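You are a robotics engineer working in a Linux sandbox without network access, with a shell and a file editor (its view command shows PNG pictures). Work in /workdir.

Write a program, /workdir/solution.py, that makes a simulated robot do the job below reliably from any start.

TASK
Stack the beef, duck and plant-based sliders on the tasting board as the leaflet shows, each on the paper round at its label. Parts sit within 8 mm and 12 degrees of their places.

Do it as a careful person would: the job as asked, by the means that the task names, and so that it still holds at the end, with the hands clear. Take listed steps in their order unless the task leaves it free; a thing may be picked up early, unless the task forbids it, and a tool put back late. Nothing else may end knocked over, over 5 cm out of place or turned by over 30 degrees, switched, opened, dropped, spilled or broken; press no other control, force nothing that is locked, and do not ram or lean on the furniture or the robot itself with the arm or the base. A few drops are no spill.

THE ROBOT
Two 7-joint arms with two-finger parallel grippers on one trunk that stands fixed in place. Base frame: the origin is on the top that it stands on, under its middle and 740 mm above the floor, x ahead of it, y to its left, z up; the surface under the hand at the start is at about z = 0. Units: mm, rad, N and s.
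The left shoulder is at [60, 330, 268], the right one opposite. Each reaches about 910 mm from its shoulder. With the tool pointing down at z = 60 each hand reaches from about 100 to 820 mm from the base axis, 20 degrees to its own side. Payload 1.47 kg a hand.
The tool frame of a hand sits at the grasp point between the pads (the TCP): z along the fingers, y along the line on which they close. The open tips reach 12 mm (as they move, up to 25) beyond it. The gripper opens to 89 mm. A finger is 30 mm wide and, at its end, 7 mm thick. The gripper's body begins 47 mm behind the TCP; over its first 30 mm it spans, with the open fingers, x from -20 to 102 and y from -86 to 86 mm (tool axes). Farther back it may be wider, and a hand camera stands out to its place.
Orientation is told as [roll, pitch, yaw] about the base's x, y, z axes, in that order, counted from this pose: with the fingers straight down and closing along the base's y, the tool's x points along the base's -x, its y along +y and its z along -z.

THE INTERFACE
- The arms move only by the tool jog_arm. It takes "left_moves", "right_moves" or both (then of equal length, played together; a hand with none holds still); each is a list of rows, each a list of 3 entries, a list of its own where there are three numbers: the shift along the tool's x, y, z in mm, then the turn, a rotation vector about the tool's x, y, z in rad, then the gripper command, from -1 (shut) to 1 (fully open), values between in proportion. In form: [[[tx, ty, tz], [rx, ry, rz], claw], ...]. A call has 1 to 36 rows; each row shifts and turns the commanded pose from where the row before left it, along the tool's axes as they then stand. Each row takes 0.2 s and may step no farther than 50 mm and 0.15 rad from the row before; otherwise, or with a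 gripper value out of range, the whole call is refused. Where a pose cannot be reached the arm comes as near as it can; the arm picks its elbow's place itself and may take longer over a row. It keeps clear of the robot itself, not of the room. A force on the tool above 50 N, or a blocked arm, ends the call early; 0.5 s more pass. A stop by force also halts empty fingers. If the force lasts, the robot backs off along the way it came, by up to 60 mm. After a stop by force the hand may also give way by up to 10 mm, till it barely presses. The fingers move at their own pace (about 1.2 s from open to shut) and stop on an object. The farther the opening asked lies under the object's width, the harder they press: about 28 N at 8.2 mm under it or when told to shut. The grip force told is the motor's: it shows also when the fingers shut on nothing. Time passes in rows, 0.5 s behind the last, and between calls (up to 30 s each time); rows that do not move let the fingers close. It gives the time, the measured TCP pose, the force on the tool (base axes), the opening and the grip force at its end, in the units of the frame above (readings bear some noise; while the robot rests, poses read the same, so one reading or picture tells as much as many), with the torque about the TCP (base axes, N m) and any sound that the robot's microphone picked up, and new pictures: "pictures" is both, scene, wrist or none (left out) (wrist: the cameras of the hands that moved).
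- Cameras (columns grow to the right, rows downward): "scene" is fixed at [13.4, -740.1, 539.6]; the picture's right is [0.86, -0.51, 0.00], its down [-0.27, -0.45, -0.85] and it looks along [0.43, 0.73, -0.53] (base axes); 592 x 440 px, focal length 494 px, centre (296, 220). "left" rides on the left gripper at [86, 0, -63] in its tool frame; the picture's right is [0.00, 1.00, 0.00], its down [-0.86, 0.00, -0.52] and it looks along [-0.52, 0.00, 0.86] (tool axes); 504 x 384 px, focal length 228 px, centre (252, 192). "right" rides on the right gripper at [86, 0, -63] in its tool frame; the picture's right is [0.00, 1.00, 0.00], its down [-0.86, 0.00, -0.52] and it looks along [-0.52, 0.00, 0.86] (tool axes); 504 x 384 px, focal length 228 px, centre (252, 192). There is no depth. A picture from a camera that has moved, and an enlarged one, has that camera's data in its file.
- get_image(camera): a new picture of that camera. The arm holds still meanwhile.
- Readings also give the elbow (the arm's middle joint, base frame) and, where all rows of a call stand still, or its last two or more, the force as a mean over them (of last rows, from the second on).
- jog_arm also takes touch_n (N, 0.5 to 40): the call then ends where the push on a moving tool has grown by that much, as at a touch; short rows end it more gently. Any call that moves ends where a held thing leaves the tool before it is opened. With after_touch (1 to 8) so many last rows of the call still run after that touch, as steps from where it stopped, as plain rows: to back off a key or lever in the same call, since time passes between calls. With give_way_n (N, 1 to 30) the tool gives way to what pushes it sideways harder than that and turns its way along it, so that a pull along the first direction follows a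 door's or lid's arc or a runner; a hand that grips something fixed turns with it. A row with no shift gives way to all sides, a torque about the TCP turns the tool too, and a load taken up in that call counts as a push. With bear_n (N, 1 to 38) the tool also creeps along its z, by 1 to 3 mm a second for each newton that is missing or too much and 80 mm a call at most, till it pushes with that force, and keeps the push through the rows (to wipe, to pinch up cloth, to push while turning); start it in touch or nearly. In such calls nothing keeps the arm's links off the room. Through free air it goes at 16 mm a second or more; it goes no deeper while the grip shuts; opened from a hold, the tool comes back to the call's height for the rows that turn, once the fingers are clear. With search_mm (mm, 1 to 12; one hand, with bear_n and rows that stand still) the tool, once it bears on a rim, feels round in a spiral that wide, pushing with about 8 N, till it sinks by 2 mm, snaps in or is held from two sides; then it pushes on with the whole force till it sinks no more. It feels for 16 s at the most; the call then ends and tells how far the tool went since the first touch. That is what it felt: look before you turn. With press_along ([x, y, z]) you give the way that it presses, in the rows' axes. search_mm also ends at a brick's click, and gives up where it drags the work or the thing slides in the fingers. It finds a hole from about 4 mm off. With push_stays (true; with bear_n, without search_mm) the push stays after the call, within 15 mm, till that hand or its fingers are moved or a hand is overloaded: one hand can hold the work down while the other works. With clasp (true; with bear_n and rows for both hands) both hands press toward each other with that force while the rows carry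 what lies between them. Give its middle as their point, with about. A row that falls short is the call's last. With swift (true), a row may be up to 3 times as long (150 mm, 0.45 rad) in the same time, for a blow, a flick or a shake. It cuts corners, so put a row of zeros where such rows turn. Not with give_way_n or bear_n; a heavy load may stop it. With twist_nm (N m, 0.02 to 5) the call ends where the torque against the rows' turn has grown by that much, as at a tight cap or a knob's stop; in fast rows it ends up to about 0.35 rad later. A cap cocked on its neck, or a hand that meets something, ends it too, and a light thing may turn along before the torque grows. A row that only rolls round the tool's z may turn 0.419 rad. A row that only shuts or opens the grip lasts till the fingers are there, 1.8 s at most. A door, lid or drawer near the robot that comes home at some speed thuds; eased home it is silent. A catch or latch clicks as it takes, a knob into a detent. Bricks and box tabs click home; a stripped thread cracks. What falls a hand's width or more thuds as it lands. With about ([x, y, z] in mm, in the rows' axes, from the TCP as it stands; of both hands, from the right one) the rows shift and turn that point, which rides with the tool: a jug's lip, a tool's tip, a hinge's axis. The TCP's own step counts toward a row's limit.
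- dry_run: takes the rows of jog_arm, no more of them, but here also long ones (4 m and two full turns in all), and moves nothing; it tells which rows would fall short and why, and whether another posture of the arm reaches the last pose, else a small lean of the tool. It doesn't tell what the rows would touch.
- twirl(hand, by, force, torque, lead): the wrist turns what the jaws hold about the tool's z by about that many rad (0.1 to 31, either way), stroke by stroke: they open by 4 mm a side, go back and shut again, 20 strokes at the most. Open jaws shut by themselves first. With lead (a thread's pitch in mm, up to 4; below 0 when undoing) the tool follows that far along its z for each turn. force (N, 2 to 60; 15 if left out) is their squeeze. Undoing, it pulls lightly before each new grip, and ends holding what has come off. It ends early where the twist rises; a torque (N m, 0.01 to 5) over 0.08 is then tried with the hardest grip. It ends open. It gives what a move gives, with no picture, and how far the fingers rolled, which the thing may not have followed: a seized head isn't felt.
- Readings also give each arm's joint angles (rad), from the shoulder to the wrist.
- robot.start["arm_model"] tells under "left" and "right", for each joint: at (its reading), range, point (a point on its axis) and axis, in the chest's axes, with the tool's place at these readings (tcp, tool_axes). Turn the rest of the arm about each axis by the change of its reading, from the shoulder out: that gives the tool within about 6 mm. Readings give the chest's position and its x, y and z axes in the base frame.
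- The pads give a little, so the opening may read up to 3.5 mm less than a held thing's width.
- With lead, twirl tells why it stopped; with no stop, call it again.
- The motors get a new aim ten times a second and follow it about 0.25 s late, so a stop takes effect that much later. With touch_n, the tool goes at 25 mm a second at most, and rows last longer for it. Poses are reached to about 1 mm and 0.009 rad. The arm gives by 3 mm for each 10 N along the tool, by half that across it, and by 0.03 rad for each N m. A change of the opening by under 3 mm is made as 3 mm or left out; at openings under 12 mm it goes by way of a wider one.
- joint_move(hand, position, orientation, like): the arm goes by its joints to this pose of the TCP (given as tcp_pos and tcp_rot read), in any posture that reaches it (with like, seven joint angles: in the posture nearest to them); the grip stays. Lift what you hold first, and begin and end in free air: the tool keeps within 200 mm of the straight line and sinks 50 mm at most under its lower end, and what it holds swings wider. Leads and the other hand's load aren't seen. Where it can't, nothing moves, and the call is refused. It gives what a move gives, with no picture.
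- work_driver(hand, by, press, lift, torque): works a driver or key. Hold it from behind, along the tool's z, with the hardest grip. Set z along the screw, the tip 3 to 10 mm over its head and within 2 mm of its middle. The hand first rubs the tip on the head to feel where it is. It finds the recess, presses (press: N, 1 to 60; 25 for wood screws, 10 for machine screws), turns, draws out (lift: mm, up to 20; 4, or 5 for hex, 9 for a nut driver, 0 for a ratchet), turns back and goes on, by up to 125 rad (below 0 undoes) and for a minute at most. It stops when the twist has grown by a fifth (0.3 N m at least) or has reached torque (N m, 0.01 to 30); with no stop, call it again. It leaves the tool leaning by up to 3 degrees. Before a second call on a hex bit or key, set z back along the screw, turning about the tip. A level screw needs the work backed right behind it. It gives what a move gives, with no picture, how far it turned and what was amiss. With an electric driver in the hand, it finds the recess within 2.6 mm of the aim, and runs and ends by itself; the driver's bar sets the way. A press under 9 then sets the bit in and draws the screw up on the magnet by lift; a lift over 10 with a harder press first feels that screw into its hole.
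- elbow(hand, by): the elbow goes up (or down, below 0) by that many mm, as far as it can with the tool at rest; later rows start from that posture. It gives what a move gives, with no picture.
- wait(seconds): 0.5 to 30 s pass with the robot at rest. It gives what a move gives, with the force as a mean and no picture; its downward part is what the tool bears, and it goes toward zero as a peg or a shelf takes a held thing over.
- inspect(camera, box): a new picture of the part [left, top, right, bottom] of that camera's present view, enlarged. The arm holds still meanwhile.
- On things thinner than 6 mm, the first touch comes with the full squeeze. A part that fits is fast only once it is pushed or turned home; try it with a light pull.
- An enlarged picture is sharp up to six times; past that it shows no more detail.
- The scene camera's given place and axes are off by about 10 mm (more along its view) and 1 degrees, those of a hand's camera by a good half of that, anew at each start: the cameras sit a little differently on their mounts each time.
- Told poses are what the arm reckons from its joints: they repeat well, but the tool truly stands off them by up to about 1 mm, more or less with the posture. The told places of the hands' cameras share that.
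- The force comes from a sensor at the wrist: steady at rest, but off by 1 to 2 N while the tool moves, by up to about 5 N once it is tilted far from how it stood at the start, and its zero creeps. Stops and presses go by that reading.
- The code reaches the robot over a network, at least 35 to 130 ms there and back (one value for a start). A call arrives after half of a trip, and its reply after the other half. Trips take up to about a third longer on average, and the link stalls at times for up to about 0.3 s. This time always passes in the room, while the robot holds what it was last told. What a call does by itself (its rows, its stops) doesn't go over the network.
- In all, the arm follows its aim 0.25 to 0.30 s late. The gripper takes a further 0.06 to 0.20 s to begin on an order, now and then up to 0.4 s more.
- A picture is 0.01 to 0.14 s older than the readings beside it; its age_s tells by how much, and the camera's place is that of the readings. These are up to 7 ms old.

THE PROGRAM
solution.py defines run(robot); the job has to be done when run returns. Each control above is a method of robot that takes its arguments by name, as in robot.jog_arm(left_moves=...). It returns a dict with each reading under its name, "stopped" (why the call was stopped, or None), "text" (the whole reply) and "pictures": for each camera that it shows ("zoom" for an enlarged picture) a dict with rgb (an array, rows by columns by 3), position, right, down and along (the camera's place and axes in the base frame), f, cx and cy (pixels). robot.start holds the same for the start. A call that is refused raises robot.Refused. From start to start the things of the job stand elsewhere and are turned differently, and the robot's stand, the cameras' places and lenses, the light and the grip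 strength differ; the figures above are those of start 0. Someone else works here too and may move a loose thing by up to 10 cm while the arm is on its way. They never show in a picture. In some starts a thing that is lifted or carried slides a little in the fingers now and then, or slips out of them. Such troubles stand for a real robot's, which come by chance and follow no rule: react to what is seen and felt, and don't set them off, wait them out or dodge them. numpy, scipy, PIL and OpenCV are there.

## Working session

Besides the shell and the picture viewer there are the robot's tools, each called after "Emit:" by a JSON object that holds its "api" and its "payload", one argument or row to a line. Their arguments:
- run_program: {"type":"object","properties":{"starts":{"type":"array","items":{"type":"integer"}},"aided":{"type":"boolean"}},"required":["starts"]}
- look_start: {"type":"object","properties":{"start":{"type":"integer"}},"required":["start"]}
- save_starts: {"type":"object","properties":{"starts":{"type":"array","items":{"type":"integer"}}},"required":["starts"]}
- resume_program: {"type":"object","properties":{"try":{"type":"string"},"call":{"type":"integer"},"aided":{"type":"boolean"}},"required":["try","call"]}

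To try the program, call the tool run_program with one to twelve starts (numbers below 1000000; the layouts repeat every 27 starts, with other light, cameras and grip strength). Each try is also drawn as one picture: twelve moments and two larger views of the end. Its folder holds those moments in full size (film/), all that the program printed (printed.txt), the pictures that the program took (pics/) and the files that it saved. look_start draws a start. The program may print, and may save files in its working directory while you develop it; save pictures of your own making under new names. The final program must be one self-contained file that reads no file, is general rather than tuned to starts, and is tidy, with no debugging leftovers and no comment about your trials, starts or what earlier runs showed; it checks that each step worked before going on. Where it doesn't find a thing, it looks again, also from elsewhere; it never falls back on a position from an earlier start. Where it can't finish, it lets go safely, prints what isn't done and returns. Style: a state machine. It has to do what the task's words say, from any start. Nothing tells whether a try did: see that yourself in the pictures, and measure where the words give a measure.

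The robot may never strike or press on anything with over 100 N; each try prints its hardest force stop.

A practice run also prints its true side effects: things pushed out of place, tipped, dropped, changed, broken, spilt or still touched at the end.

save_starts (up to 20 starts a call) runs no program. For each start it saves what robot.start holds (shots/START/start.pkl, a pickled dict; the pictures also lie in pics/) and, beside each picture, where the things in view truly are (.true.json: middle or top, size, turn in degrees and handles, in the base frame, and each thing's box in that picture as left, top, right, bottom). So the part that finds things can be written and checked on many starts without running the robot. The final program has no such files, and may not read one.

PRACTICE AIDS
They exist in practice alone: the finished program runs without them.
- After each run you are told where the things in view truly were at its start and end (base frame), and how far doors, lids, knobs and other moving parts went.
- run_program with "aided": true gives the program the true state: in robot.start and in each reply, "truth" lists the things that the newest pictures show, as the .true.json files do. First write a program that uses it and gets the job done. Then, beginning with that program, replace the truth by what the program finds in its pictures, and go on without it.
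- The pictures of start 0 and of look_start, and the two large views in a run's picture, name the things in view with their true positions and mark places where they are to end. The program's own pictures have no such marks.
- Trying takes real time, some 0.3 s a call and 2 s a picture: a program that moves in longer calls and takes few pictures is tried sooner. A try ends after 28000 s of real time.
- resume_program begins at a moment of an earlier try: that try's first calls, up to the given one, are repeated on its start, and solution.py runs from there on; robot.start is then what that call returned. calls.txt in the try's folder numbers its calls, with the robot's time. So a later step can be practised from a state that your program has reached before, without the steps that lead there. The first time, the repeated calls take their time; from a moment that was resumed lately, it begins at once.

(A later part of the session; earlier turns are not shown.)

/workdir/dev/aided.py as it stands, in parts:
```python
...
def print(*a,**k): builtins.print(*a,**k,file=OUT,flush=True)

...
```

Emit:
{"api": "run_program", "payload": {
  "starts": [149,150,151,152,153,154,155,156,157,158,159,160],
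  "aided": false
}}

```text
start 149: the program ran to its end; ended at 591 s after 438 calls; force stops 0; side effects: none; picture: runs/030_start149/film.png
truly, at the start (base frame, mm): tasting board middle [315.0, 52.0, 8.0], turned 161.0 degrees; slider bun heel middle [263.0, 423.0, 12.0], turned -70.0 degrees; cheddar beef patty middle [184.0, -171.0, 10.0], turned -89.0 degrees; cheddar beef patty middle [272.0, -340.0, 10.0], turned -89.0 degrees; pickle slice middle [187.0, -341.0, 9.0], turned -89.0 degrees; sesame slider crown middle [343.0, 452.0, 18.0], turned -70.0 degrees; slider bun heel middle [292.0, 343.0, 12.0], turned -70.0 degrees; white cheese duck patty middle [356.0, -253.0, 11.0], turned -89.0 degrees; tomato slice middle [269.0, -170.0, 9.0], turned -89.0 degrees; red onion slice middle [271.0, -255.0, 9.0], turned -89.0 degrees; sesame slider crown middle [372.0, 372.0, 18.0], turned -70.0 degrees; slider bun heel middle [321.0, 263.0, 12.0], turned -70.0 degrees; tomato slice middle [357.0, -338.0, 9.0], turned -89.0 degrees; plain plant-based patty middle [186.0, -256.0, 11.0], turned -89.0 degrees; pickle slice middle [354.0, -168.0, 9.0], turned -89.0 degrees; sesame slider crown middle [400.0, 292.0, 18.0], turned -70.0 degrees
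truly, at the end (base frame, mm): tasting board middle [315.0, 52.0, 8.0], turned 161.0 degrees; slider bun heel middle [221.0, 69.0, 24.0], turned -94.0 degrees; cheddar beef patty middle [403.0, 8.0, 37.0], turned -18.0 degrees; cheddar beef patty middle [401.0, 8.0, 48.0], turned -109.0 degrees; pickle slice middle [223.0, 71.0, 60.0], turned -41.0 degrees; sesame slider crown middle [220.0, 70.0, 79.0], turned -154.0 degrees; slider bun heel middle [310.0, 39.0, 24.0], turned -90.0 degrees; white cheese duck patty middle [312.0, 38.0, 38.0], turned -18.0 degrees; tomato slice middle [221.0, 70.0, 37.0], turned -71.0 degrees; red onion slice middle [312.0, 40.0, 59.0], turned -70.0 degrees; sesame slider crown middle [310.0, 38.0, 78.0], turned -101.0 degrees; slider bun heel middle [401.0, 7.0, 24.0], turned -131.0 degrees; tomato slice middle [311.0, 38.0, 50.0], turned -106.0 degrees; plain plant-based patty middle [223.0, 71.0, 49.0], turned -66.0 degrees; pickle slice middle [401.0, 8.0, 58.0], turned -84.0 degrees; sesame slider crown middle [400.0, 8.0, 77.0], turned -52.0 degrees
The beef slider is stacked.
The duck slider is stacked.
The plant slider is stacked.

start 150: the program ran to its end; ended at 577 s after 428 calls; force stops 0; side effects: none; picture: runs/030_start150/film.png
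truly, at the start (base frame, mm): tasting board middle [361.0, 55.0, 8.0], turned -83.0 degrees; slider bun heel middle [348.0, 479.0, 12.0], turned -106.0 degrees; cheddar beef patty middle [243.0, -183.0, 10.0], turned -104.0 degrees; cheddar beef patty middle [285.0, -368.0, 10.0], turned -104.0 degrees; pickle slice middle [203.0, -348.0, 9.0], turned -104.0 degrees; sesame slider crown middle [430.0, 455.0, 18.0], turned -106.0 degrees; slider bun heel middle [325.0, 397.0, 12.0], turned -106.0 degrees; white cheese duck patty middle [388.0, -305.0, 11.0], turned -104.0 degrees; tomato slice middle [325.0, -203.0, 9.0], turned -104.0 degrees; red onion slice middle [305.0, -285.0, 9.0], turned -104.0 degrees; sesame slider crown middle [406.0, 374.0, 18.0], turned -106.0 degrees; slider bun heel middle [301.0, 315.0, 12.0], turned -106.0 degrees; tomato slice middle [368.0, -388.0, 9.0], turned -104.0 degrees; plain plant-based patty middle [223.0, -265.0, 11.0], turned -104.0 degrees; pickle slice middle [408.0, -223.0, 9.0], turned -104.0 degrees; sesame slider crown middle [383.0, 292.0, 18.0], turned -106.0 degrees
truly, at the end (base frame, mm): tasting board middle [361.0, 55.0, 8.0], turned -83.0 degrees; slider bun heel middle [362.0, 152.0, 24.0], turned -87.0 degrees; cheddar beef patty middle [363.0, 151.0, 37.0], turned -83.0 degrees; cheddar beef patty middle [363.0, 151.0, 48.0], turned -83.0 degrees; pickle slice middle [386.0, -37.0, 60.0], turned -67.0 degrees; sesame slider crown middle [362.0, 153.0, 77.0], turned 146.0 degrees; slider bun heel middle [375.0, 57.0, 24.0], turned -135.0 degrees; white cheese duck patty middle [374.0, 56.0, 38.0], turned -82.0 degrees; tomato slice middle [386.0, -37.0, 37.0], turned -98.0 degrees; red onion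 slice middle [374.0, 57.0, 59.0], turned -79.0 degrees; sesame slider crown middle [373.0, 56.0, 78.0], turned -100.0 degrees; slider bun heel middle [387.0, -36.0, 24.0], turned -160.0 degrees; tomato slice middle [375.0, 57.0, 50.0], turned -74.0 degrees; plain plant-based patty middle [387.0, -37.0, 49.0], turned -92.0 degrees; pickle slice middle [362.0, 149.0, 58.0], turned -104.0 degrees; sesame slider crown middle [387.0, -36.0, 79.0], turned -99.0 degrees
The beef slider is stacked.
The duck slider is stacked.
The plant slider is stacked.

start 151: the program ran to its end; ended at 623 s after 486 calls; force stops 0; side effects: none; picture: runs/030_start151/film.png
truly, at the start (base frame, mm): tasting board middle [338.0, 47.0, 8.0], turned -93.0 degrees; slider bun heel middle [176.0, 452.0, 12.0], turned -88.0 degrees; cheddar beef patty middle [248.0, -188.0, 10.0], turned -108.0 degrees; cheddar beef patty middle [277.0, -376.0, 10.0], turned -108.0 degrees; pickle slice middle [196.0, -350.0, 9.0], turned -108.0 degrees; sesame slider crown middle [261.0, 455.0, 18.0], turned -88.0 degrees; slider bun heel middle [179.0, 367.0, 12.0], turned -88.0 degrees; white cheese duck patty middle [384.0, -321.0, 11.0], turned -108.0 degrees; tomato slice middle [329.0, -214.0, 9.0], turned -108.0 degrees; red onion slice middle [303.0, -295.0, 9.0], turned -108.0 degrees; sesame slider crown middle [264.0, 370.0, 18.0], turned -88.0 degrees; slider bun heel middle [181.0, 282.0, 12.0], turned -88.0 degrees; tomato slice middle [358.0, -402.0, 9.0], turned -108.0 degrees; plain plant-based patty middle [222.0, -269.0, 11.0], turned -108.0 degrees; pickle slice middle [410.0, -240.0, 9.0], turned -108.0 degrees; sesame slider crown middle [266.0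, 285.0, 18.0], turned -88.0 degrees
truly, at the end (base frame, mm): tasting board middle [338.0, 47.0, 8.0], turned -93.0 degrees; slider bun heel middle [357.0, 140.0, 24.0], turned -138.0 degrees; cheddar beef patty middle [357.0, 141.0, 37.0], turned -93.0 degrees; cheddar beef patty middle [357.0, 140.0, 48.0], turned -93.0 degrees; sesame slider crown middle [356.0, 140.0, 77.0], turned -143.0 degrees; slider bun heel middle [351.0, 46.0, 24.0], turned -125.0 degrees; white cheese duck patty middle [351.0, 45.0, 38.0], turned -94.0 degrees; tomato slice middle [347.0, -49.0, 37.0], turned -94.0 degrees; sesame slider crown middle [351.0, 45.0, 78.0], turned -118.0 degrees; slider bun heel middle [347.0, -50.0, 24.0], turned -104.0 degrees; tomato slice middle [352.0, 46.0, 50.0], turned -69.0 degrees; plain plant-based patty middle [347.0, -48.0, 49.0], turned -97.0 degrees; pickle slice middle [356.0, 142.0, 58.0], turned -113.0 degrees; sesame slider crown middle [346.0, -49.0, 79.0], turned -122.0 degrees; shallow bun pan middle [221.0, 368.0, 6.0], turned -88.0 degrees; shallow filling pan middle [303.0, -295.0, 6.0], turned -108.0 degrees
The beef slider is stacked.
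The duck slider is stacked.
The plant slider is stacked.

start 152: the program ran to its end; ended at 585 s after 428 calls; force stops 0; side effects: none; picture: runs/030_start152/film.png
truly, at the start (base frame, mm): tasting board middle [267.0, -1.0, 8.0], turned -144.0 degrees; slider bun heel middle [228.0, 433.0, 12.0], turned -87.0 degrees; cheddar beef patty middle [224.0, -257.0, 10.0], turned -82.0 degrees; cheddar beef patty middle [332.0, -413.0, 10.0], turned -82.0 degrees; pickle slice middle [247.0, -425.0, 9.0], turned -82.0 degrees; sesame slider crown middle [313.0, 438.0, 18.0], turned -87.0 degrees; slider bun heel middle [233.0, 349.0, 12.0], turned -87.0 degrees; white cheese duck patty middle [404.0, -317.0, 11.0], turned -82.0 degrees; tomato slice middle [308.0, -245.0, 9.0], turned -82.0 degrees; red onion slice middle [320.0, -329.0, 9.0], turned -82.0 degrees; sesame slider crown middle [318.0, 354.0, 18.0], turned -87.0 degrees; slider bun heel middle [238.0, 264.0, 12.0], turned -87.0 degrees; tomato slice middle [416.0, -402.0, 9.0], turned -82.0 degrees; plain plant-based patty middle [235.0, -341.0, 11.0], turned -82.0 degrees; pickle slice middle [392.0, -233.0, 9.0], turned -82.0 degrees; sesame slider crown middle [323.0, 269.0, 18.0], turned -87.0 degrees
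truly, at the end (base frame, mm): tasting board middle [267.0, -1.0, 8.0], turned -144.0 degrees; slider bun heel middle [276.0, -12.0, 24.0], turned -159.0 degrees; cheddar beef patty middle [353.0, 42.0, 37.0], turned -58.0 degrees; cheddar beef patty middle [352.0, 42.0, 48.0], turned 35.0 degrees; sesame slider crown middle [276.0, -13.0, 78.0], turned -159.0 degrees; slider bun heel middle [353.0, 43.0, 24.0], turned -110.0 degrees; white cheese duck patty middle [275.0, -13.0, 38.0], turned -54.0 degrees; tomato slice middle [198.0, -68.0, 37.0], turned -82.0 degrees; sesame slider crown middle [353.0, 44.0, 77.0], turned -110.0 degrees; slider bun heel middle [198.0, -68.0, 24.0], turned -110.0 degrees; tomato slice middle [276.0, -13.0, 50.0], turned -82.0 degrees; plain plant-based patty middle [199.0, -68.0, 49.0], turned -46.0 degrees; sesame slider crown middle [199.0, -67.0, 79.0], turned -110.0 degrees; shallow bun pan middle [275.0, 351.0, 6.0], turned -87.0 degrees; shallow filling pan middle [320.0, -329.0, 6.0], turned -82.0 degrees
The beef slider is stacked.
The duck slider is stacked.
The plant slider is stacked.

start 153: the program ran to its end; ended at 569 s after 433 calls; force stops 0; side effects: none; picture: runs/030_start153/film.png
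truly, at the start (base frame, mm): tasting board middle [272.0, 67.0, 8.0], turned 2.0 degrees; slider bun heel middle [340.0, 438.0, 12.0], turned -100.0 degrees; cheddar beef patty middle [223.0, -86.0, 10.0], turned -103.0 degrees; cheddar beef patty middle [269.0, -270.0, 10.0], turned -103.0 degrees; pickle slice middle [186.0, -252.0, 9.0], turned -103.0 degrees; sesame slider crown middle [424.0, 423.0, 18.0], turned -100.0 degrees; slider bun heel middle [325.0, 354.0, 12.0], turned -100.0 degrees; white cheese duck patty middle [370.0, -206.0, 11.0], turned -103.0 degrees; tomato slice middle [306.0, -104.0, 9.0], turned -103.0 degrees; red onion slice middle [287.0, -187.0, 9.0], turned -103.0 degrees; sesame slider crown middle [409.0, 339.0, 18.0], turned -100.0 degrees; slider bun heel middle [311.0, 270.0, 12.0], turned -100.0 degrees; tomato slice middle [352.0, -289.0, 9.0], turned -103.0 degrees; plain plant-based patty middle [204.0, -169.0, 11.0], turned -103.0 degrees; pickle slice middle [389.0, -123.0, 9.0], turned -103.0 degrees; sesame slider crown middle [394.0, 256.0, 18.0], turned -100.0 degrees
truly, at the end (base frame, mm): tasting board middle [272.0, 67.0, 8.0], turned 2.0 degrees; slider bun heel middle [177.0, 79.0, 24.0], turned -105.0 degrees; cheddar beef patty middle [177.0, 77.0, 37.0], turned -89.0 degrees; cheddar beef patty middle [177.0, 78.0, 48.0], turned -84.0 degrees; pickle slice middle [177.0, 78.0, 58.0], turned -79.0 degrees; sesame slider crown middle [176.0, 78.0, 77.0], turned 128.0 degrees; slider bun heel middle [271.0, 81.0, 24.0], turned -133.0 degrees; white cheese duck patty middle [271.0, 81.0, 38.0], turned -87.0 degrees; tomato slice middle [366.0, 86.0, 37.0], turned -97.0 degrees; red onion slice middle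 [271.0, 82.0, 59.0], turned -91.0 degrees; sesame slider crown middle [272.0, 82.0, 78.0], turned -96.0 degrees; slider bun heel middle [366.0, 85.0, 24.0], turned -148.0 degrees; tomato slice middle [271.0, 82.0, 50.0], turned -78.0 degrees; plain plant-based patty middle [366.0, 85.0, 49.0], turned -85.0 degrees; pickle slice middle [366.0, 85.0, 60.0], turned -96.0 degrees; sesame slider crown middle [367.0, 86.0, 79.0], turned -87.0 degrees
The beef slider is stacked.
The duck slider is stacked.
The plant slider is stacked.

start 154: the program ran to its end; ended at 588 s after 437 calls; force stops 0; side effects: none; picture: runs/030_start154/film.png
truly, at the start (base frame, mm): tasting board middle [249.0, 7.0, 8.0], turned 87.0 degrees; slider bun heel middle [253.0, 413.0, 12.0], turned -92.0 degrees; cheddar beef patty middle [264.0, -222.0, 10.0], turned -97.0 degrees; cheddar beef patty middle [326.0, -401.0, 10.0], turned -97.0 degrees; pickle slice middle [242.0, -391.0, 9.0], turned -97.0 degrees; sesame slider crown middle [338.0, 410.0, 18.0], turned -92.0 degrees; slider bun heel middle [250.0, 328.0, 12.0], turned -92.0 degrees; white cheese duck patty middle [421.0, -328.0, 11.0], turned -97.0 degrees; tomato slice middle [348.0, -233.0, 9.0], turned -97.0 degrees; red onion slice middle [337.0, -317.0, 9.0], turned -97.0 degrees; sesame slider crown middle [335.0, 325.0, 18.0], turned -92.0 degrees; slider bun heel middle [246.0, 243.0, 12.0], turned -92.0 degrees; tomato slice middle [410.0, -412.0, 9.0], turned -97.0 degrees; plain plant-based patty middle [253.0, -306.0, 11.0], turned -97.0 degrees; pickle slice middle [432.0, -244.0, 9.0], turned -97.0 degrees; sesame slider crown middle [331.0, 240.0, 18.0], turned -92.0 degrees
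truly, at the end (base frame, mm): tasting board middle [249.0, 7.0, 8.0], turned 87.0 degrees; slider bun heel middle [240.0, 102.0, 24.0], turned -153.0 degrees; cheddar beef patty middle [229.0, -86.0, 37.0], turned -92.0 degrees; cheddar beef patty middle [229.0, -88.0, 48.0], turned -92.0 degrees; sesame slider crown middle [239.0, 104.0, 79.0], turned -152.0 degrees; slider bun heel middle [235.0, 8.0, 24.0], turned -123.0 degrees; white cheese duck patty middle [234.0, 8.0, 38.0], turned -93.0 degrees; tomato slice middle [239.0, 103.0, 37.0], turned -75.0 degrees; red onion slice middle [234.0, 8.0, 59.0], turned -67.0 degrees; sesame slider crown middle [235.0, 8.0, 78.0], turned -120.0 degrees; slider bun heel middle [230.0, -87.0, 24.0], turned -104.0 degrees; tomato slice middle [234.0, 7.0, 50.0], turned -110.0 degrees; plain plant-based patty middle [239.0, 103.0, 49.0], turned -61.0 degrees; pickle slice middle [239.0, 101.0, 60.0], turned -146.0 degrees; sesame slider crown middle [229.0, -87.0, 77.0], turned -99.0 degrees; shallow bun pan middle [292.0, 327.0, 6.0], turned -92.0 degrees
The beef slider is stacked.
The duck slider is stacked.
The plant slider is stacked.

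start 155: the program ran to its end; ended at 644 s after 484 calls; force stops 0; side effects: none; picture: runs/030_start155/film.png
truly, at the start (base frame, mm): tasting board middle [285.0, 11.0, 8.0], turned 129.0 degrees; slider bun heel middle [210.0, 437.0, 12.0], turned -88.0 degrees; cheddar beef patty middle [237.0, -233.0, 10.0], turned -92.0 degrees; cheddar beef patty middle [315.0, -406.0, 10.0], turned -92.0 degrees; pickle slice middle [230.0, -403.0, 9.0], turned -92.0 degrees; sesame slider crown middle [295.0, 440.0, 18.0], turned -88.0 degrees; slider bun heel middle [213.0, 352.0, 12.0], turned -88.0 degrees; white cheese duck patty middle [403.0, -325.0, 11.0], turned -92.0 degrees; tomato slice middle [322.0, -237.0, 9.0], turned -92.0 degrees; red onion slice middle [318.0, -322.0, 9.0], turned -92.0 degrees; sesame slider crown middle [298.0, 355.0, 18.0], turned -88.0 degrees; slider bun heel middle [216.0, 267.0, 12.0], turned -88.0 degrees; tomato slice middle [400.0, -410.0, 9.0], turned -92.0 degrees; plain plant-based patty middle [233.0, -318.0, 11.0], turned -92.0 degrees; pickle slice middle [407.0, -240.0, 9.0], turned -92.0 degrees; sesame slider crown middle [301.0, 270.0, 18.0], turned -88.0 degrees
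truly, at the end (base frame, mm): tasting board middle [285.0, 11.0, 8.0], turned 129.0 degrees; slider bun heel middle [214.0, 75.0, 24.0], turned -155.0 degrees; cheddar beef patty middle [334.0, -71.0, 37.0], turned -57.0 degrees; cheddar beef patty middle [332.0, -71.0, 48.0], turned -141.0 degrees; sesame slider crown middle [214.0, 76.0, 79.0], turned -161.0 degrees; slider bun heel middle [274.0, 3.0, 24.0], turned -123.0 degrees; white cheese duck patty middle [273.0, 2.0, 38.0], turned -50.0 degrees; tomato slice middle [213.0, 77.0, 37.0], turned -68.0 degrees; sesame slider crown middle [274.0, 2.0, 78.0], turned -118.0 degrees; slider bun heel middle [333.0, -72.0, 24.0], turned -99.0 degrees; tomato slice middle [273.0, 2.0, 50.0], turned -86.0 degrees; plain plant-based patty middle [214.0, 77.0, 49.0], turned -54.0 degrees; pickle slice middle [214.0, 76.0, 60.0], turned -86.0 degrees; sesame slider crown middle [333.0, -72.0, 77.0], turned -100.0 degrees; shallow bun pan middle [256.0, 354.0, 6.0], turned -88.0 degrees; shallow filling pan middle [318.0, -322.0, 6.0], turned -92.0 degrees
The beef slider is stacked.
The duck slider is stacked.
The plant slider is stacked.

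start 156: the program ran to its end; ended at 569 s after 434 calls; force stops 0; side effects: none; picture: runs/030_start156/film.png
truly, at the start (base frame, mm): tasting board middle [379.0, 216.0, 8.0], turned -90.0 degrees; slider bun heel middle [259.0, 646.0, 12.0], turned -106.0 degrees; cheddar beef patty middle [191.0, -19.0, 10.0], turned -99.0 degrees; cheddar beef patty middle [250.0, -200.0, 10.0], turned -99.0 degrees; pickle slice middle [166.0, -187.0, 9.0], turned -99.0 degrees; sesame slider crown middle [341.0, 622.0, 18.0], turned -106.0 degrees; slider bun heel middle [235.0, 565.0, 12.0], turned -106.0 degrees; white cheese duck patty middle [347.0, -128.0, 11.0], turned -99.0 degrees; tomato slice middle [276.0, -32.0, 9.0], turned -99.0 degrees; red onion slice middle [263.0, -116.0, 9.0], turned -99.0 degrees; sesame slider crown middle [317.0, 541.0, 18.0], turned -106.0 degrees; slider bun heel middle [211.0, 483.0, 12.0], turned -106.0 degrees; tomato slice middle [334.0, -212.0, 9.0], turned -99.0 degrees; plain plant-based patty middle [179.0, -103.0, 11.0], turned -99.0 degrees; pickle slice middle [360.0, -44.0, 9.0], turned -99.0 degrees; sesame slider crown middle [293.0, 459.0, 18.0], turned -106.0 degrees
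truly, at the end (base frame, mm): tasting board middle [379.0, 216.0, 8.0], turned -90.0 degrees; slider bun heel middle [392.0, 313.0, 24.0], turned -173.0 degrees; cheddar beef patty middle [391.0, 312.0, 37.0], turned -89.0 degrees; cheddar beef patty middle [390.0, 311.0, 48.0], turned -90.0 degrees; sesame slider crown middle [392.0, 311.0, 77.0], turned -131.0 degrees; slider bun heel middle [394.0, 217.0, 24.0], turned -137.0 degrees; white cheese duck patty middle [392.0, 215.0, 38.0], turned -89.0 degrees; tomato slice middle [392.0, 120.0, 37.0], turned -99.0 degrees; red onion slice middle [391.0, 215.0, 59.0], turned -93.0 degrees; sesame slider crown middle [394.0, 216.0, 78.0], turned -138.0 degrees; slider bun heel middle [395.0, 120.0, 24.0], turned -141.0 degrees; tomato slice middle [391.0, 215.0, 50.0], turned -81.0 degrees; plain plant-based patty middle [393.0, 121.0, 49.0], turned -81.0 degrees; pickle slice middle [390.0, 309.0, 58.0], turned -87.0 degrees; sesame slider crown middle [395.0, 121.0, 79.0], turned -142.0 degrees; shallow bun pan middle [276.0, 553.0, 6.0], turned -106.0 degrees
The beef slider is stacked.
The duck slider is stacked.
The plant slider is stacked.

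start 157: the program ran to its end; ended at 548 s after 430 calls; force stops 0; side effects: none; picture: runs/030_start157/film.png
truly, at the start (base frame, mm): tasting board middle [319.0, 105.0, 8.0], turned -19.0 degrees; slider bun heel middle [264.0, 465.0, 12.0], turned -67.0 degrees; cheddar beef patty middle [246.0, -163.0, 10.0], turned -92.0 degrees; cheddar beef patty middle [326.0, -336.0, 10.0], turned -92.0 degrees; pickle slice middle [241.0, -333.0, 9.0], turned -92.0 degrees; sesame slider crown middle [342.0, 499.0, 18.0], turned -67.0 degrees; slider bun heel middle [297.0, 387.0, 12.0], turned -67.0 degrees; white cheese duck patty middle [414.0, -253.0, 11.0], turned -92.0 degrees; tomato slice middle [331.0, -166.0, 9.0], turned -92.0 degrees; red onion slice middle [329.0, -251.0, 9.0], turned -92.0 degrees; sesame slider crown middle [375.0, 421.0, 18.0], turned -67.0 degrees; slider bun heel middle [330.0, 309.0, 12.0], turned -67.0 degrees; tomato slice middle [411.0, -338.0, 9.0], turned -92.0 degrees; plain plant-based patty middle [244.0, -248.0, 11.0], turned -92.0 degrees; pickle slice middle [416.0, -168.0, 9.0], turned -92.0 degrees; sesame slider crown middle [408.0, 342.0, 18.0], turned -67.0 degrees
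truly, at the end (base frame, mm): tasting board middle [319.0, 105.0, 8.0], turned -19.0 degrees; slider bun heel middle [234.0, 149.0, 24.0], turned -83.0 degrees; cheddar beef patty middle [235.0, 149.0, 37.0], turned -109.0 degrees; cheddar beef patty middle [234.0, 150.0, 48.0], turned -19.0 degrees; pickle slice middle [235.0, 149.0, 58.0], turned -56.0 degrees; sesame slider crown middle [235.0, 148.0, 77.0], turned -139.0 degrees; slider bun heel middle [324.0, 118.0, 24.0], turned -91.0 degrees; white cheese duck patty middle [323.0, 118.0, 38.0], turned -109.0 degrees; tomato slice middle [414.0, 88.0, 37.0], turned -86.0 degrees; red onion slice middle [325.0, 119.0, 59.0], turned -68.0 degrees; sesame slider crown middle [323.0, 119.0, 78.0], turned -90.0 degrees; slider bun heel middle [414.0, 88.0, 24.0], turned -110.0 degrees; tomato slice middle [324.0, 119.0, 50.0], turned -48.0 degrees; plain plant-based patty middle [414.0, 87.0, 49.0], turned -61.0 degrees; pickle slice middle [413.0, 88.0, 60.0], turned -103.0 degrees; sesame slider crown middle [413.0, 88.0, 79.0], turned -48.0 degrees
The beef slider is stacked.
The duck slider is stacked.
The plant slider is stacked.

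start 158: the program ran to its end; ended at 579 s after 432 calls; force stops 0; side effects: none; picture: runs/030_start158/film.png
truly, at the start (base frame, mm): tasting board middle [271.0, 7.0, 8.0], turned -130.0 degrees; slider bun heel middle [276.0, 442.0, 12.0], turned -108.0 degrees; cheddar beef patty middle [192.0, -276.0, 10.0], turned -77.0 degrees; cheddar beef patty middle [313.0, -423.0, 10.0], turned -77.0 degrees; pickle slice middle [230.0, -442.0, 9.0], turned -77.0 degrees; sesame slider crown middle [357.0, 416.0, 18.0], turned -108.0 degrees; slider bun heel middle [250.0, 361.0, 12.0], turned -108.0 degrees; white cheese duck patty middle [377.0, -320.0, 11.0], turned -77.0 degrees; tomato slice middle [274.0, -257.0, 9.0], turned -77.0 degrees; red onion slice middle [294.0, -340.0, 9.0], turned -77.0 degrees; sesame slider crown middle [331.0, 335.0, 18.0], turned -108.0 degrees; slider bun heel middle [224.0, 280.0, 12.0], turned -108.0 degrees; tomato slice middle [396.0, -403.0, 9.0], turned -77.0 degrees; plain plant-based patty middle [211.0, -359.0, 11.0], turned -77.0 degrees; pickle slice middle [357.0, -238.0, 9.0], turned -77.0 degrees; sesame slider crown middle [306.0, 254.0, 18.0], turned -108.0 degrees
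truly, at the end (base frame, mm): tasting board middle [271.0, 7.0, 8.0], turned -130.0 degrees; cheddar beef patty middle [341.0, 71.0, 37.0], turned -40.0 degrees; cheddar beef patty middle [342.0, 72.0, 48.0], turned 48.0 degrees; sesame slider crown middle [343.0, 71.0, 77.0], turned -156.0 degrees; slider bun heel middle [281.0, -3.0, 24.0], turned -144.0 degrees; white cheese duck patty middle [280.0, -4.0, 38.0], turned -38.0 degrees; tomato slice middle [220.0, -75.0, 37.0], turned -52.0 degrees; red onion slice middle [282.0, -2.0, 59.0], turned -47.0 degrees; sesame slider crown middle [282.0, -1.0, 78.0], turned -137.0 degrees; slider bun heel middle [221.0, -75.0, 24.0], turned -119.0 degrees; tomato slice middle [281.0, -4.0, 50.0], turned -76.0 degrees; plain plant-based patty middle [221.0, -74.0, 49.0], turned -41.0 degrees; pickle slice middle [342.0, 70.0, 58.0], turned -58.0 degrees; sesame slider crown middle [221.0, -74.0, 79.0], turned -120.0 degrees; shallow bun pan middle [291.0, 348.0, 6.0], turned -108.0 degrees; shallow filling pan middle [294.0, -340.0, 6.0], turned -77.0 degrees
The beef slider is stacked.
The duck slider is stacked.
The plant slider is stacked.

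start 159: the program ran to its end; ended at 586 s after 437 calls; force stops 0; side effects: slider pickle0 broken; picture: runs/030_start159/film.png
truly, at the start (base frame, mm): tasting board middle [259.0, -9.0, 8.0], turned -90.0 degrees; slider bun heel middle [235.0, 438.0, 12.0], turned -75.0 degrees; cheddar beef patty middle [187.0, -274.0, 10.0], turned -77.0 degrees; cheddar beef patty middle [307.0, -421.0, 10.0], turned -77.0 degrees; pickle slice middle [225.0, -440.0, 9.0], turned -77.0 degrees; sesame slider crown middle [317.0, 459.0, 18.0], turned -75.0 degrees; slider bun heel middle [256.0, 355.0, 12.0], turned -75.0 degrees; white cheese duck patty middle [372.0, -319.0, 11.0], turned -77.0 degrees; tomato slice middle [270.0, -255.0, 9.0], turned -77.0 degrees; red onion slice middle [289.0, -338.0, 9.0], turned -77.0 degrees; sesame slider crown middle [338.0, 377.0, 18.0], turned -75.0 degrees; slider bun heel middle [278.0, 273.0, 12.0], turned -75.0 degrees; tomato slice middle [390.0, -402.0, 9.0], turned -77.0 degrees; plain plant-based patty middle [206.0, -357.0, 11.0], turned -77.0 degrees; pickle slice middle [353.0, -236.0, 9.0], turned -77.0 degrees; sesame slider crown middle [360.0, 295.0, 18.0], turned -75.0 degrees
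truly, at the end (base frame, mm): tasting board middle [259.0, -9.0, 8.0], turned -90.0 degrees; slider bun heel middle [273.0, 85.0, 24.0], turned -87.0 degrees; cheddar beef patty middle [275.0, 85.0, 37.0], turned -1.0 degrees; cheddar beef patty middle [275.0, 86.0, 48.0], turned 0.0 degrees; sesame slider crown middle [273.0, 86.0, 77.0], turned -148.0 degrees; slider bun heel middle [273.0, -10.0, 24.0], turned -105.0 degrees; white cheese duck patty middle [274.0, -10.0, 38.0], turned -90.0 degrees; red onion slice middle [274.0, -8.0, 59.0], turned -47.0 degrees; sesame slider crown middle [271.0, -8.0, 78.0], turned -112.0 degrees; slider bun heel middle [272.0, -104.0, 24.0], turned -99.0 degrees; tomato slice middle [274.0, -11.0, 50.0], turned -42.0 degrees; plain plant-based patty middle [274.0, -105.0, 49.0], turned -46.0 degrees; pickle slice middle [274.0, 85.0, 58.0], turned -53.0 degrees; sesame slider crown middle [271.0, -104.0, 79.0], turned -100.0 degrees; shallow bun pan middle [297.0, 366.0, 6.0], turned -75.0 degrees; shallow filling pan middle [289.0, -338.0, 6.0], turned -77.0 degrees
The beef slider is stacked.
The duck slider is stacked.
The plant slider is stacked.

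start 160: the program ran to its end; ended at 629 s after 450 calls; force stops 0; side effects: none; picture: runs/030_start160/film.png
truly, at the start (base frame, mm): tasting board middle [379.0, -1.0, 8.0], turned 98.0 degrees; slider bun heel middle [344.0, 438.0, 12.0], turned -89.0 degrees; cheddar beef patty middle [181.0, -250.0, 10.0], turned -85.0 degrees; cheddar beef patty middle [281.0, -412.0, 10.0], turned -85.0 degrees; pickle slice middle [196.0, -420.0, 9.0], turned -85.0 degrees; sesame slider crown middle [429.0, 439.0, 18.0], turned -89.0 degrees; slider bun heel middle [345.0, 353.0, 12.0], turned -89.0 degrees; white cheese duck patty middle [358.0, -320.0, 11.0], turned -85.0 degrees; tomato slice middle [266.0, -243.0, 9.0], turned -85.0 degrees; red onion slice middle [274.0, -327.0, 9.0], turned -85.0 degrees; sesame slider crown middle [430.0, 354.0, 18.0], turned -89.0 degrees; slider bun heel middle [346.0, 268.0, 12.0], turned -89.0 degrees; tomato slice middle [366.0, -404.0, 9.0], turned -85.0 degrees; plain plant-based patty middle [189.0, -335.0, 11.0], turned -85.0 degrees; pickle slice middle [351.0, -235.0, 9.0], turned -85.0 degrees; sesame slider crown middle [431.0, 269.0, 18.0], turned -89.0 degrees
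truly, at the end (base frame, mm): tasting board middle [379.0, -1.0, 8.0], turned 98.0 degrees; slider bun heel middle [351.0, 91.0, 24.0], turned -85.0 degrees; cheddar beef patty middle [377.0, -97.0, 37.0], turned -83.0 degrees; cheddar beef patty middle [378.0, -97.0, 48.0], turned 8.0 degrees; pickle slice middle [376.0, -98.0, 58.0], turned -47.0 degrees; sesame slider crown middle [352.0, 91.0, 79.0], turned 150.0 degrees; slider bun heel middle [366.0, -2.0, 24.0], turned -119.0 degrees; white cheese duck patty middle [365.0, -2.0, 38.0], turned -82.0 degrees; tomato slice middle [352.0, 92.0, 37.0], turned -79.0 degrees; red onion slice middle [363.0, -2.0, 59.0], turned -61.0 degrees; sesame slider crown middle [364.0, -2.0, 78.0], turned 145.0 degrees; slider bun heel middle [377.0, -96.0, 24.0], turned -155.0 degrees; tomato slice middle [365.0, -3.0, 50.0], turned -54.0 degrees; plain plant-based patty middle [351.0, 93.0, 49.0], turned -48.0 degrees; pickle slice middle [351.0, 91.0, 60.0], turned -69.0 degrees; sesame slider crown middle [378.0, -94.0, 77.0], turned -30.0 degrees
The beef slider is stacked.
The duck slider is stacked.
The plant slider is stacked.
```

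```bash
cd /workdir/runs/030_start159; ls; ls pics | wc -l; sed -n 270,345p calls.txt | awk '{printf "%s:%s:%s  ", $1,$2,$4} END {print ""}'; cp /workdir/solution.py /workdir/dev/clean_v2.py
```

```text
calls.txt
film
film.png
pics
printed.txt
solution.py
230
270:365.8:wait  271:366.3:dry_run  272:367.5:jog_arm  273:369.5:jog_arm  274:369.6:get_image  275:370.8:jog_arm  276:370.9:get_image  277:373.3:jog_arm  278:374.1:jog_arm  279:375.4:jog_arm  280:376.4:wait  281:377.5:wait  282:378.6:wait  283:379.8:jog_arm  284:379.8:get_image  285:386.1:jog_arm  286:386.2:get_image  287:387.2:jog_arm  288:389.2:jog_arm  289:389.3:get_image  290:390.6:jog_arm  291:392.0:jog_arm  292:392.1:get_image  293:393.1:wait  294:393.6:dry_run  295:394.6:jog_arm  296:398.0:jog_arm  297:398.8:jog_arm  298:398.9:get_image  299:400.1:jog_arm  300:400.2:get_image  301:402.6:jog_arm  302:403.4:jog_arm  303:404.7:jog_arm  304:405.7:wait  305:406.8:wait  306:407.9:wait  307:409.1:jog_arm  308:409.1:get_image  309:415.6:jog_arm  310:415.7:get_image  311:416.8:jog_arm  312:418.4:jog_arm  313:418.5:get_image  314:419.5:jog_arm  315:420.9:jog_arm  316:421.0:get_image  317:422.1:wait  318:422.7:dry_run  319:423.7:jog_arm  320:424.9:jog_arm  321:428.3:jog_arm  322:428.3:get_image  323:429.6:jog_arm  324:429.6:get_image  325:432.2:jog_arm  326:433.1:jog_arm  327:434.8:jog_arm  328:435.9:wait  329:436.9:wait  330:438.0:wait  331:439.0:jog_arm  332:440.0:jog_arm  333:441.1:wait  334:442.2:wait  335:443.2:wait  336:444.5:jog_arm  337:444.5:get_image  338:450.0:jog_arm  339:450.1:get_image  340:451.2:jog_arm  341:453.0:jog_arm  342:453.1:get_image  343:454.3:jog_arm  344:455.7:jog_arm  345:455.8:get_image  
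```

View /workdir/runs/030_start159/film.png

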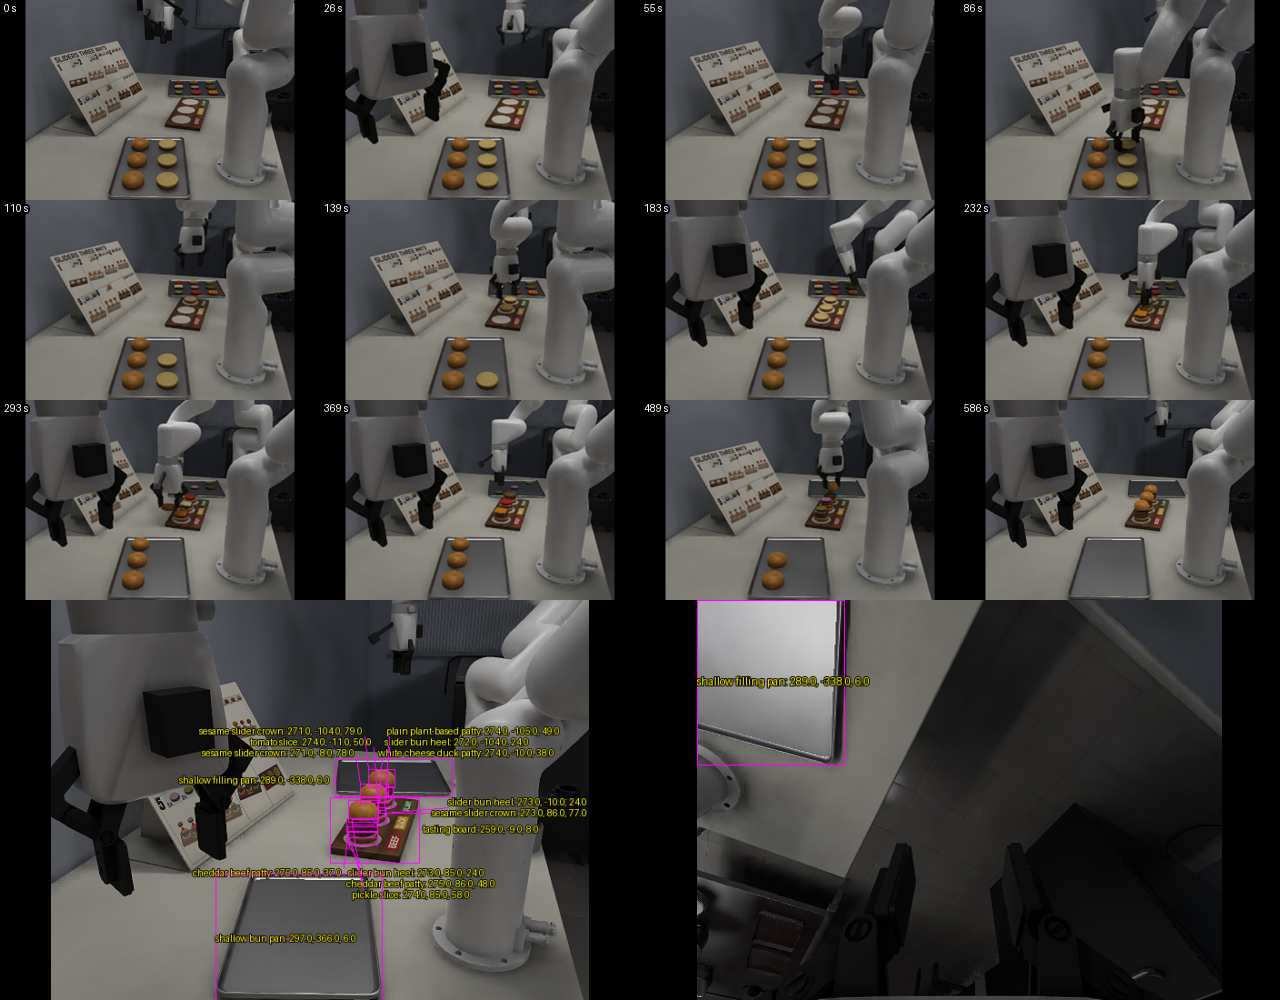

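```bash
cd /workdir; cat > solution.py <<'EOF'
def run(robot):
    s = robot.start
    print({k: s[k] for k in ("clock", "right_tcp_pos", "right_grip_width", "right_finger_force", "stopped")})
EOF
```

```text
(no output)
```

Emit:
{"api": "resume_program", "payload": {
  "try": "030_start159",
  "call": 330
}}

```text
start 159: the program ran to its end; ended at 438 s after 0 calls; force stops 0; side effects: slider pickle0 broken; slider pickle0 is still touched; picture: runs/031_start159/film.png
truly, at the start (base frame, mm): tasting board middle [259.0, -9.0, 8.0], turned -90.0 degrees; slider bun heel middle [235.0, 438.0, 12.0], turned -75.0 degrees; cheddar beef patty middle [187.0, -274.0, 10.0], turned -77.0 degrees; cheddar beef patty middle [307.0, -421.0, 10.0], turned -77.0 degrees; pickle slice middle [225.0, -440.0, 9.0], turned -77.0 degrees; sesame slider crown middle [317.0, 459.0, 18.0], turned -75.0 degrees; slider bun heel middle [256.0, 355.0, 12.0], turned -75.0 degrees; white cheese duck patty middle [372.0, -319.0, 11.0], turned -77.0 degrees; tomato slice middle [270.0, -255.0, 9.0], turned -77.0 degrees; red onion slice middle [289.0, -338.0, 9.0], turned -77.0 degrees; sesame slider crown middle [338.0, 377.0, 18.0], turned -75.0 degrees; slider bun heel middle [278.0, 273.0, 12.0], turned -75.0 degrees; tomato slice middle [390.0, -402.0, 9.0], turned -77.0 degrees; plain plant-based patty middle [206.0, -357.0, 11.0], turned -77.0 degrees; pickle slice middle [353.0, -236.0, 9.0], turned -77.0 degrees; sesame slider crown middle [360.0, 295.0, 18.0], turned -75.0 degrees
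truly, at the end (base frame, mm): tasting board middle [259.0, -9.0, 8.0], turned -90.0 degrees; slider bun heel middle [273.0, 85.0, 24.0], turned -87.0 degrees; cheddar beef patty middle [275.0, 85.0, 37.0], turned -1.0 degrees; cheddar beef patty middle [275.0, 86.0, 48.0], turned 0.0 degrees; pickle slice middle [225.0, -441.0, 9.0], turned -76.0 degrees; sesame slider crown middle [317.0, 459.0, 18.0], turned -75.0 degrees; slider bun heel middle [273.0, -10.0, 24.0], turned -105.0 degrees; white cheese duck patty middle [274.0, -10.0, 38.0], turned -90.0 degrees; tomato slice middle [273.0, -104.0, 37.0], turned -89.0 degrees; red onion slice middle [274.0, -8.0, 59.0], turned -47.0 degrees; sesame slider crown middle [338.0, 377.0, 18.0], turned -75.0 degrees; slider bun heel middle [272.0, -104.0, 24.0], turned -99.0 degrees; tomato slice middle [274.0, -11.0, 50.0], turned -42.0 degrees; plain plant-based patty middle [274.0, -105.0, 49.0], turned -46.0 degrees; pickle slice middle [274.0, 85.0, 58.0], turned -53.0 degrees; sesame slider crown middle [360.0, 295.0, 18.0], turned -75.0 degrees
{'clock': 438.0, 'right_tcp_pos': [224.1, -441.2, 31.2], 'right_grip_width': 35.2, 'right_finger_force': 1.0, 'stopped': None}
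```

```bash
cd /workdir; cat > dev/e1.py <<'EOF'
import numpy as np, pickle
def run(robot):
    Z=[0,0,0]
    def row(w,t=Z): return [t,Z,2*w/89-1]
    def rd(r): return (r['clock'],r['right_grip_width'],r['right_finger_force'])
    def pic(): return robot.get_image(camera='right')['pictures']['right']['rgb'][200:].copy()
    cal=[]
    for w in (60,54,48,42,36,30,24):
        robot.jog_arm(right_moves=[row(w)]); robot.wait(seconds=1); r=robot.wait(seconds=0.5); cal.append((r['right_grip_width'],pic()))
    trials=[]; traced=0
    for i in range(45):
        for step in (4.5,6,9,17):
            r=robot.jog_arm(right_moves=[row(35+step)])
            r=robot.wait(seconds=0.5)
            while abs(r['right_grip_width']-35-step)>1.6 and r['clock']<1e9:
                r2=robot.wait(seconds=0.5)
                if abs(r2['right_grip_width']-r['right_grip_width'])<0.3: r=r2; break
                r=r2
            log=[rd(r)]
            r=robot.jog_arm(right_moves=[row(35,[0,0,0.3*(-1)**len(trials)])]); log.append(rd(r)); pics=[]
            if abs(r['right_grip_width']-35)>1.2 and traced<14:
                traced+=1; pics=[pic() for _ in range(12)]
            for _ in range(2): log.append(rd(robot.wait(seconds=0.5)))
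            trials.append((step,log,pics))
    pickle.dump((cal,trials),open('e1.pkl','wb'))
    for step in (4.5,6,9,17):
        t=[x for x in trials if x[0]==step]
        print(step,[sum(abs(x[1][k][1]-35)>1.2 for x in t) for k in (1,2,3)],end='; ')
EOF
cp dev/e1.py solution.py
```

```text
(no output)
```

Emit:
{"api": "run_program", "payload": {
  "starts": [159,146],
  "aided": true
}}

```text
start 159: the program ran to its end; ended at 1002 s after 928 calls; force stops 0; side effects: none; picture: runs/032_start159/film.png
truly, at the start (base frame, mm): tasting board middle [259.0, -9.0, 8.0], turned -90.0 degrees; slider bun heel middle [235.0, 438.0, 12.0], turned -75.0 degrees; cheddar beef patty middle [187.0, -274.0, 10.0], turned -77.0 degrees; cheddar beef patty middle [307.0, -421.0, 10.0], turned -77.0 degrees; pickle slice middle [225.0, -440.0, 9.0], turned -77.0 degrees; sesame slider crown middle [317.0, 459.0, 18.0], turned -75.0 degrees; slider bun heel middle [256.0, 355.0, 12.0], turned -75.0 degrees; white cheese duck patty middle [372.0, -319.0, 11.0], turned -77.0 degrees; tomato slice middle [270.0, -255.0, 9.0], turned -77.0 degrees; red onion slice middle [289.0, -338.0, 9.0], turned -77.0 degrees; sesame slider crown middle [338.0, 377.0, 18.0], turned -75.0 degrees; slider bun heel middle [278.0, 273.0, 12.0], turned -75.0 degrees; tomato slice middle [390.0, -402.0, 9.0], turned -77.0 degrees; plain plant-based patty middle [206.0, -357.0, 11.0], turned -77.0 degrees; pickle slice middle [353.0, -236.0, 9.0], turned -77.0 degrees; sesame slider crown middle [360.0, 295.0, 18.0], turned -75.0 degrees
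truly, at the end (base frame, mm): tasting board middle [259.0, -9.0, 8.0], turned -90.0 degrees; slider bun heel middle [235.0, 438.0, 12.0], turned -75.0 degrees; cheddar beef patty middle [187.0, -274.0, 10.0], turned -77.0 degrees; cheddar beef patty middle [307.0, -421.0, 10.0], turned -77.0 degrees; pickle slice middle [225.0, -440.0, 9.0], turned -77.0 degrees; sesame slider crown middle [317.0, 459.0, 18.0], turned -75.0 degrees; slider bun heel middle [256.0, 355.0, 12.0], turned -75.0 degrees; white cheese duck patty middle [372.0, -319.0, 11.0], turned -77.0 degrees; tomato slice middle [270.0, -255.0, 9.0], turned -77.0 degrees; red onion slice middle [289.0, -338.0, 9.0], turned -77.0 degrees; sesame slider crown middle [338.0, 377.0, 18.0], turned -75.0 degrees; slider bun heel middle [278.0, 273.0, 12.0], turned -75.0 degrees; tomato slice middle [390.0, -402.0, 9.0], turned -77.0 degrees; plain plant-based patty middle [206.0, -357.0, 11.0], turned -77.0 degrees; pickle slice middle [353.0, -236.0, 9.0], turned -77.0 degrees; sesame slider crown middle [360.0, 295.0, 18.0], turned -75.0 degrees
4.5 [0, 0, 0]; 6 [0, 0, 0]; 9 [0, 0, 0]; 17 [0, 0, 0];

start 146: the program ran to its end; ended at 1029 s after 928 calls; force stops 0; side effects: none; picture: runs/032_start146/film.png
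truly, at the start (base frame, mm): tasting board middle [265.0, 16.0, 8.0], turned -141.0 degrees; slider bun heel middle [298.0, 444.0, 12.0], turned -115.0 degrees; cheddar beef patty middle [246.0, -221.0, 10.0], turned -97.0 degrees; cheddar beef patty middle [309.0, -401.0, 10.0], turned -97.0 degrees; pickle slice middle [225.0, -390.0, 9.0], turned -97.0 degrees; sesame slider crown middle [375.0, 408.0, 18.0], turned -115.0 degrees; slider bun heel middle [263.0, 366.0, 12.0], turned -115.0 degrees; white cheese duck patty middle [404.0, -327.0, 11.0], turned -97.0 degrees; tomato slice middle [331.0, -232.0, 9.0], turned -97.0 degrees; red onion slice middle [320.0, -316.0, 9.0], turned -97.0 degrees; sesame slider crown middle [340.0, 331.0, 18.0], turned -115.0 degrees; slider bun heel middle [227.0, 289.0, 12.0], turned -115.0 degrees; tomato slice middle [393.0, -411.0, 9.0], turned -97.0 degrees; plain plant-based patty middle [235.0, -305.0, 11.0], turned -97.0 degrees; pickle slice middle [415.0, -243.0, 9.0], turned -97.0 degrees; sesame slider crown middle [304.0, 254.0, 18.0], turned -115.0 degrees
truly, at the end (base frame, mm): tasting board middle [265.0, 16.0, 8.0], turned -141.0 degrees; slider bun heel middle [298.0, 444.0, 12.0], turned -115.0 degrees; cheddar beef patty middle [246.0, -221.0, 10.0], turned -97.0 degrees; cheddar beef patty middle [309.0, -401.0, 10.0], turned -97.0 degrees; pickle slice middle [225.0, -390.0, 9.0], turned -97.0 degrees; sesame slider crown middle [375.0, 408.0, 18.0], turned -115.0 degrees; slider bun heel middle [263.0, 366.0, 12.0], turned -115.0 degrees; white cheese duck patty middle [404.0, -327.0, 11.0], turned -97.0 degrees; tomato slice middle [331.0, -232.0, 9.0], turned -97.0 degrees; red onion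 slice middle [320.0, -316.0, 9.0], turned -97.0 degrees; sesame slider crown middle [340.0, 331.0, 18.0], turned -115.0 degrees; slider bun heel middle [227.0, 289.0, 12.0], turned -115.0 degrees; tomato slice middle [393.0, -411.0, 9.0], turned -97.0 degrees; plain plant-based patty middle [235.0, -305.0, 11.0], turned -97.0 degrees; pickle slice middle [415.0, -243.0, 9.0], turned -97.0 degrees; sesame slider crown middle [304.0, 254.0, 18.0], turned -115.0 degrees
4.5 [0, 0, 0]; 6 [0, 0, 0]; 9 [0, 0, 0]; 17 [0, 0, 0];
```

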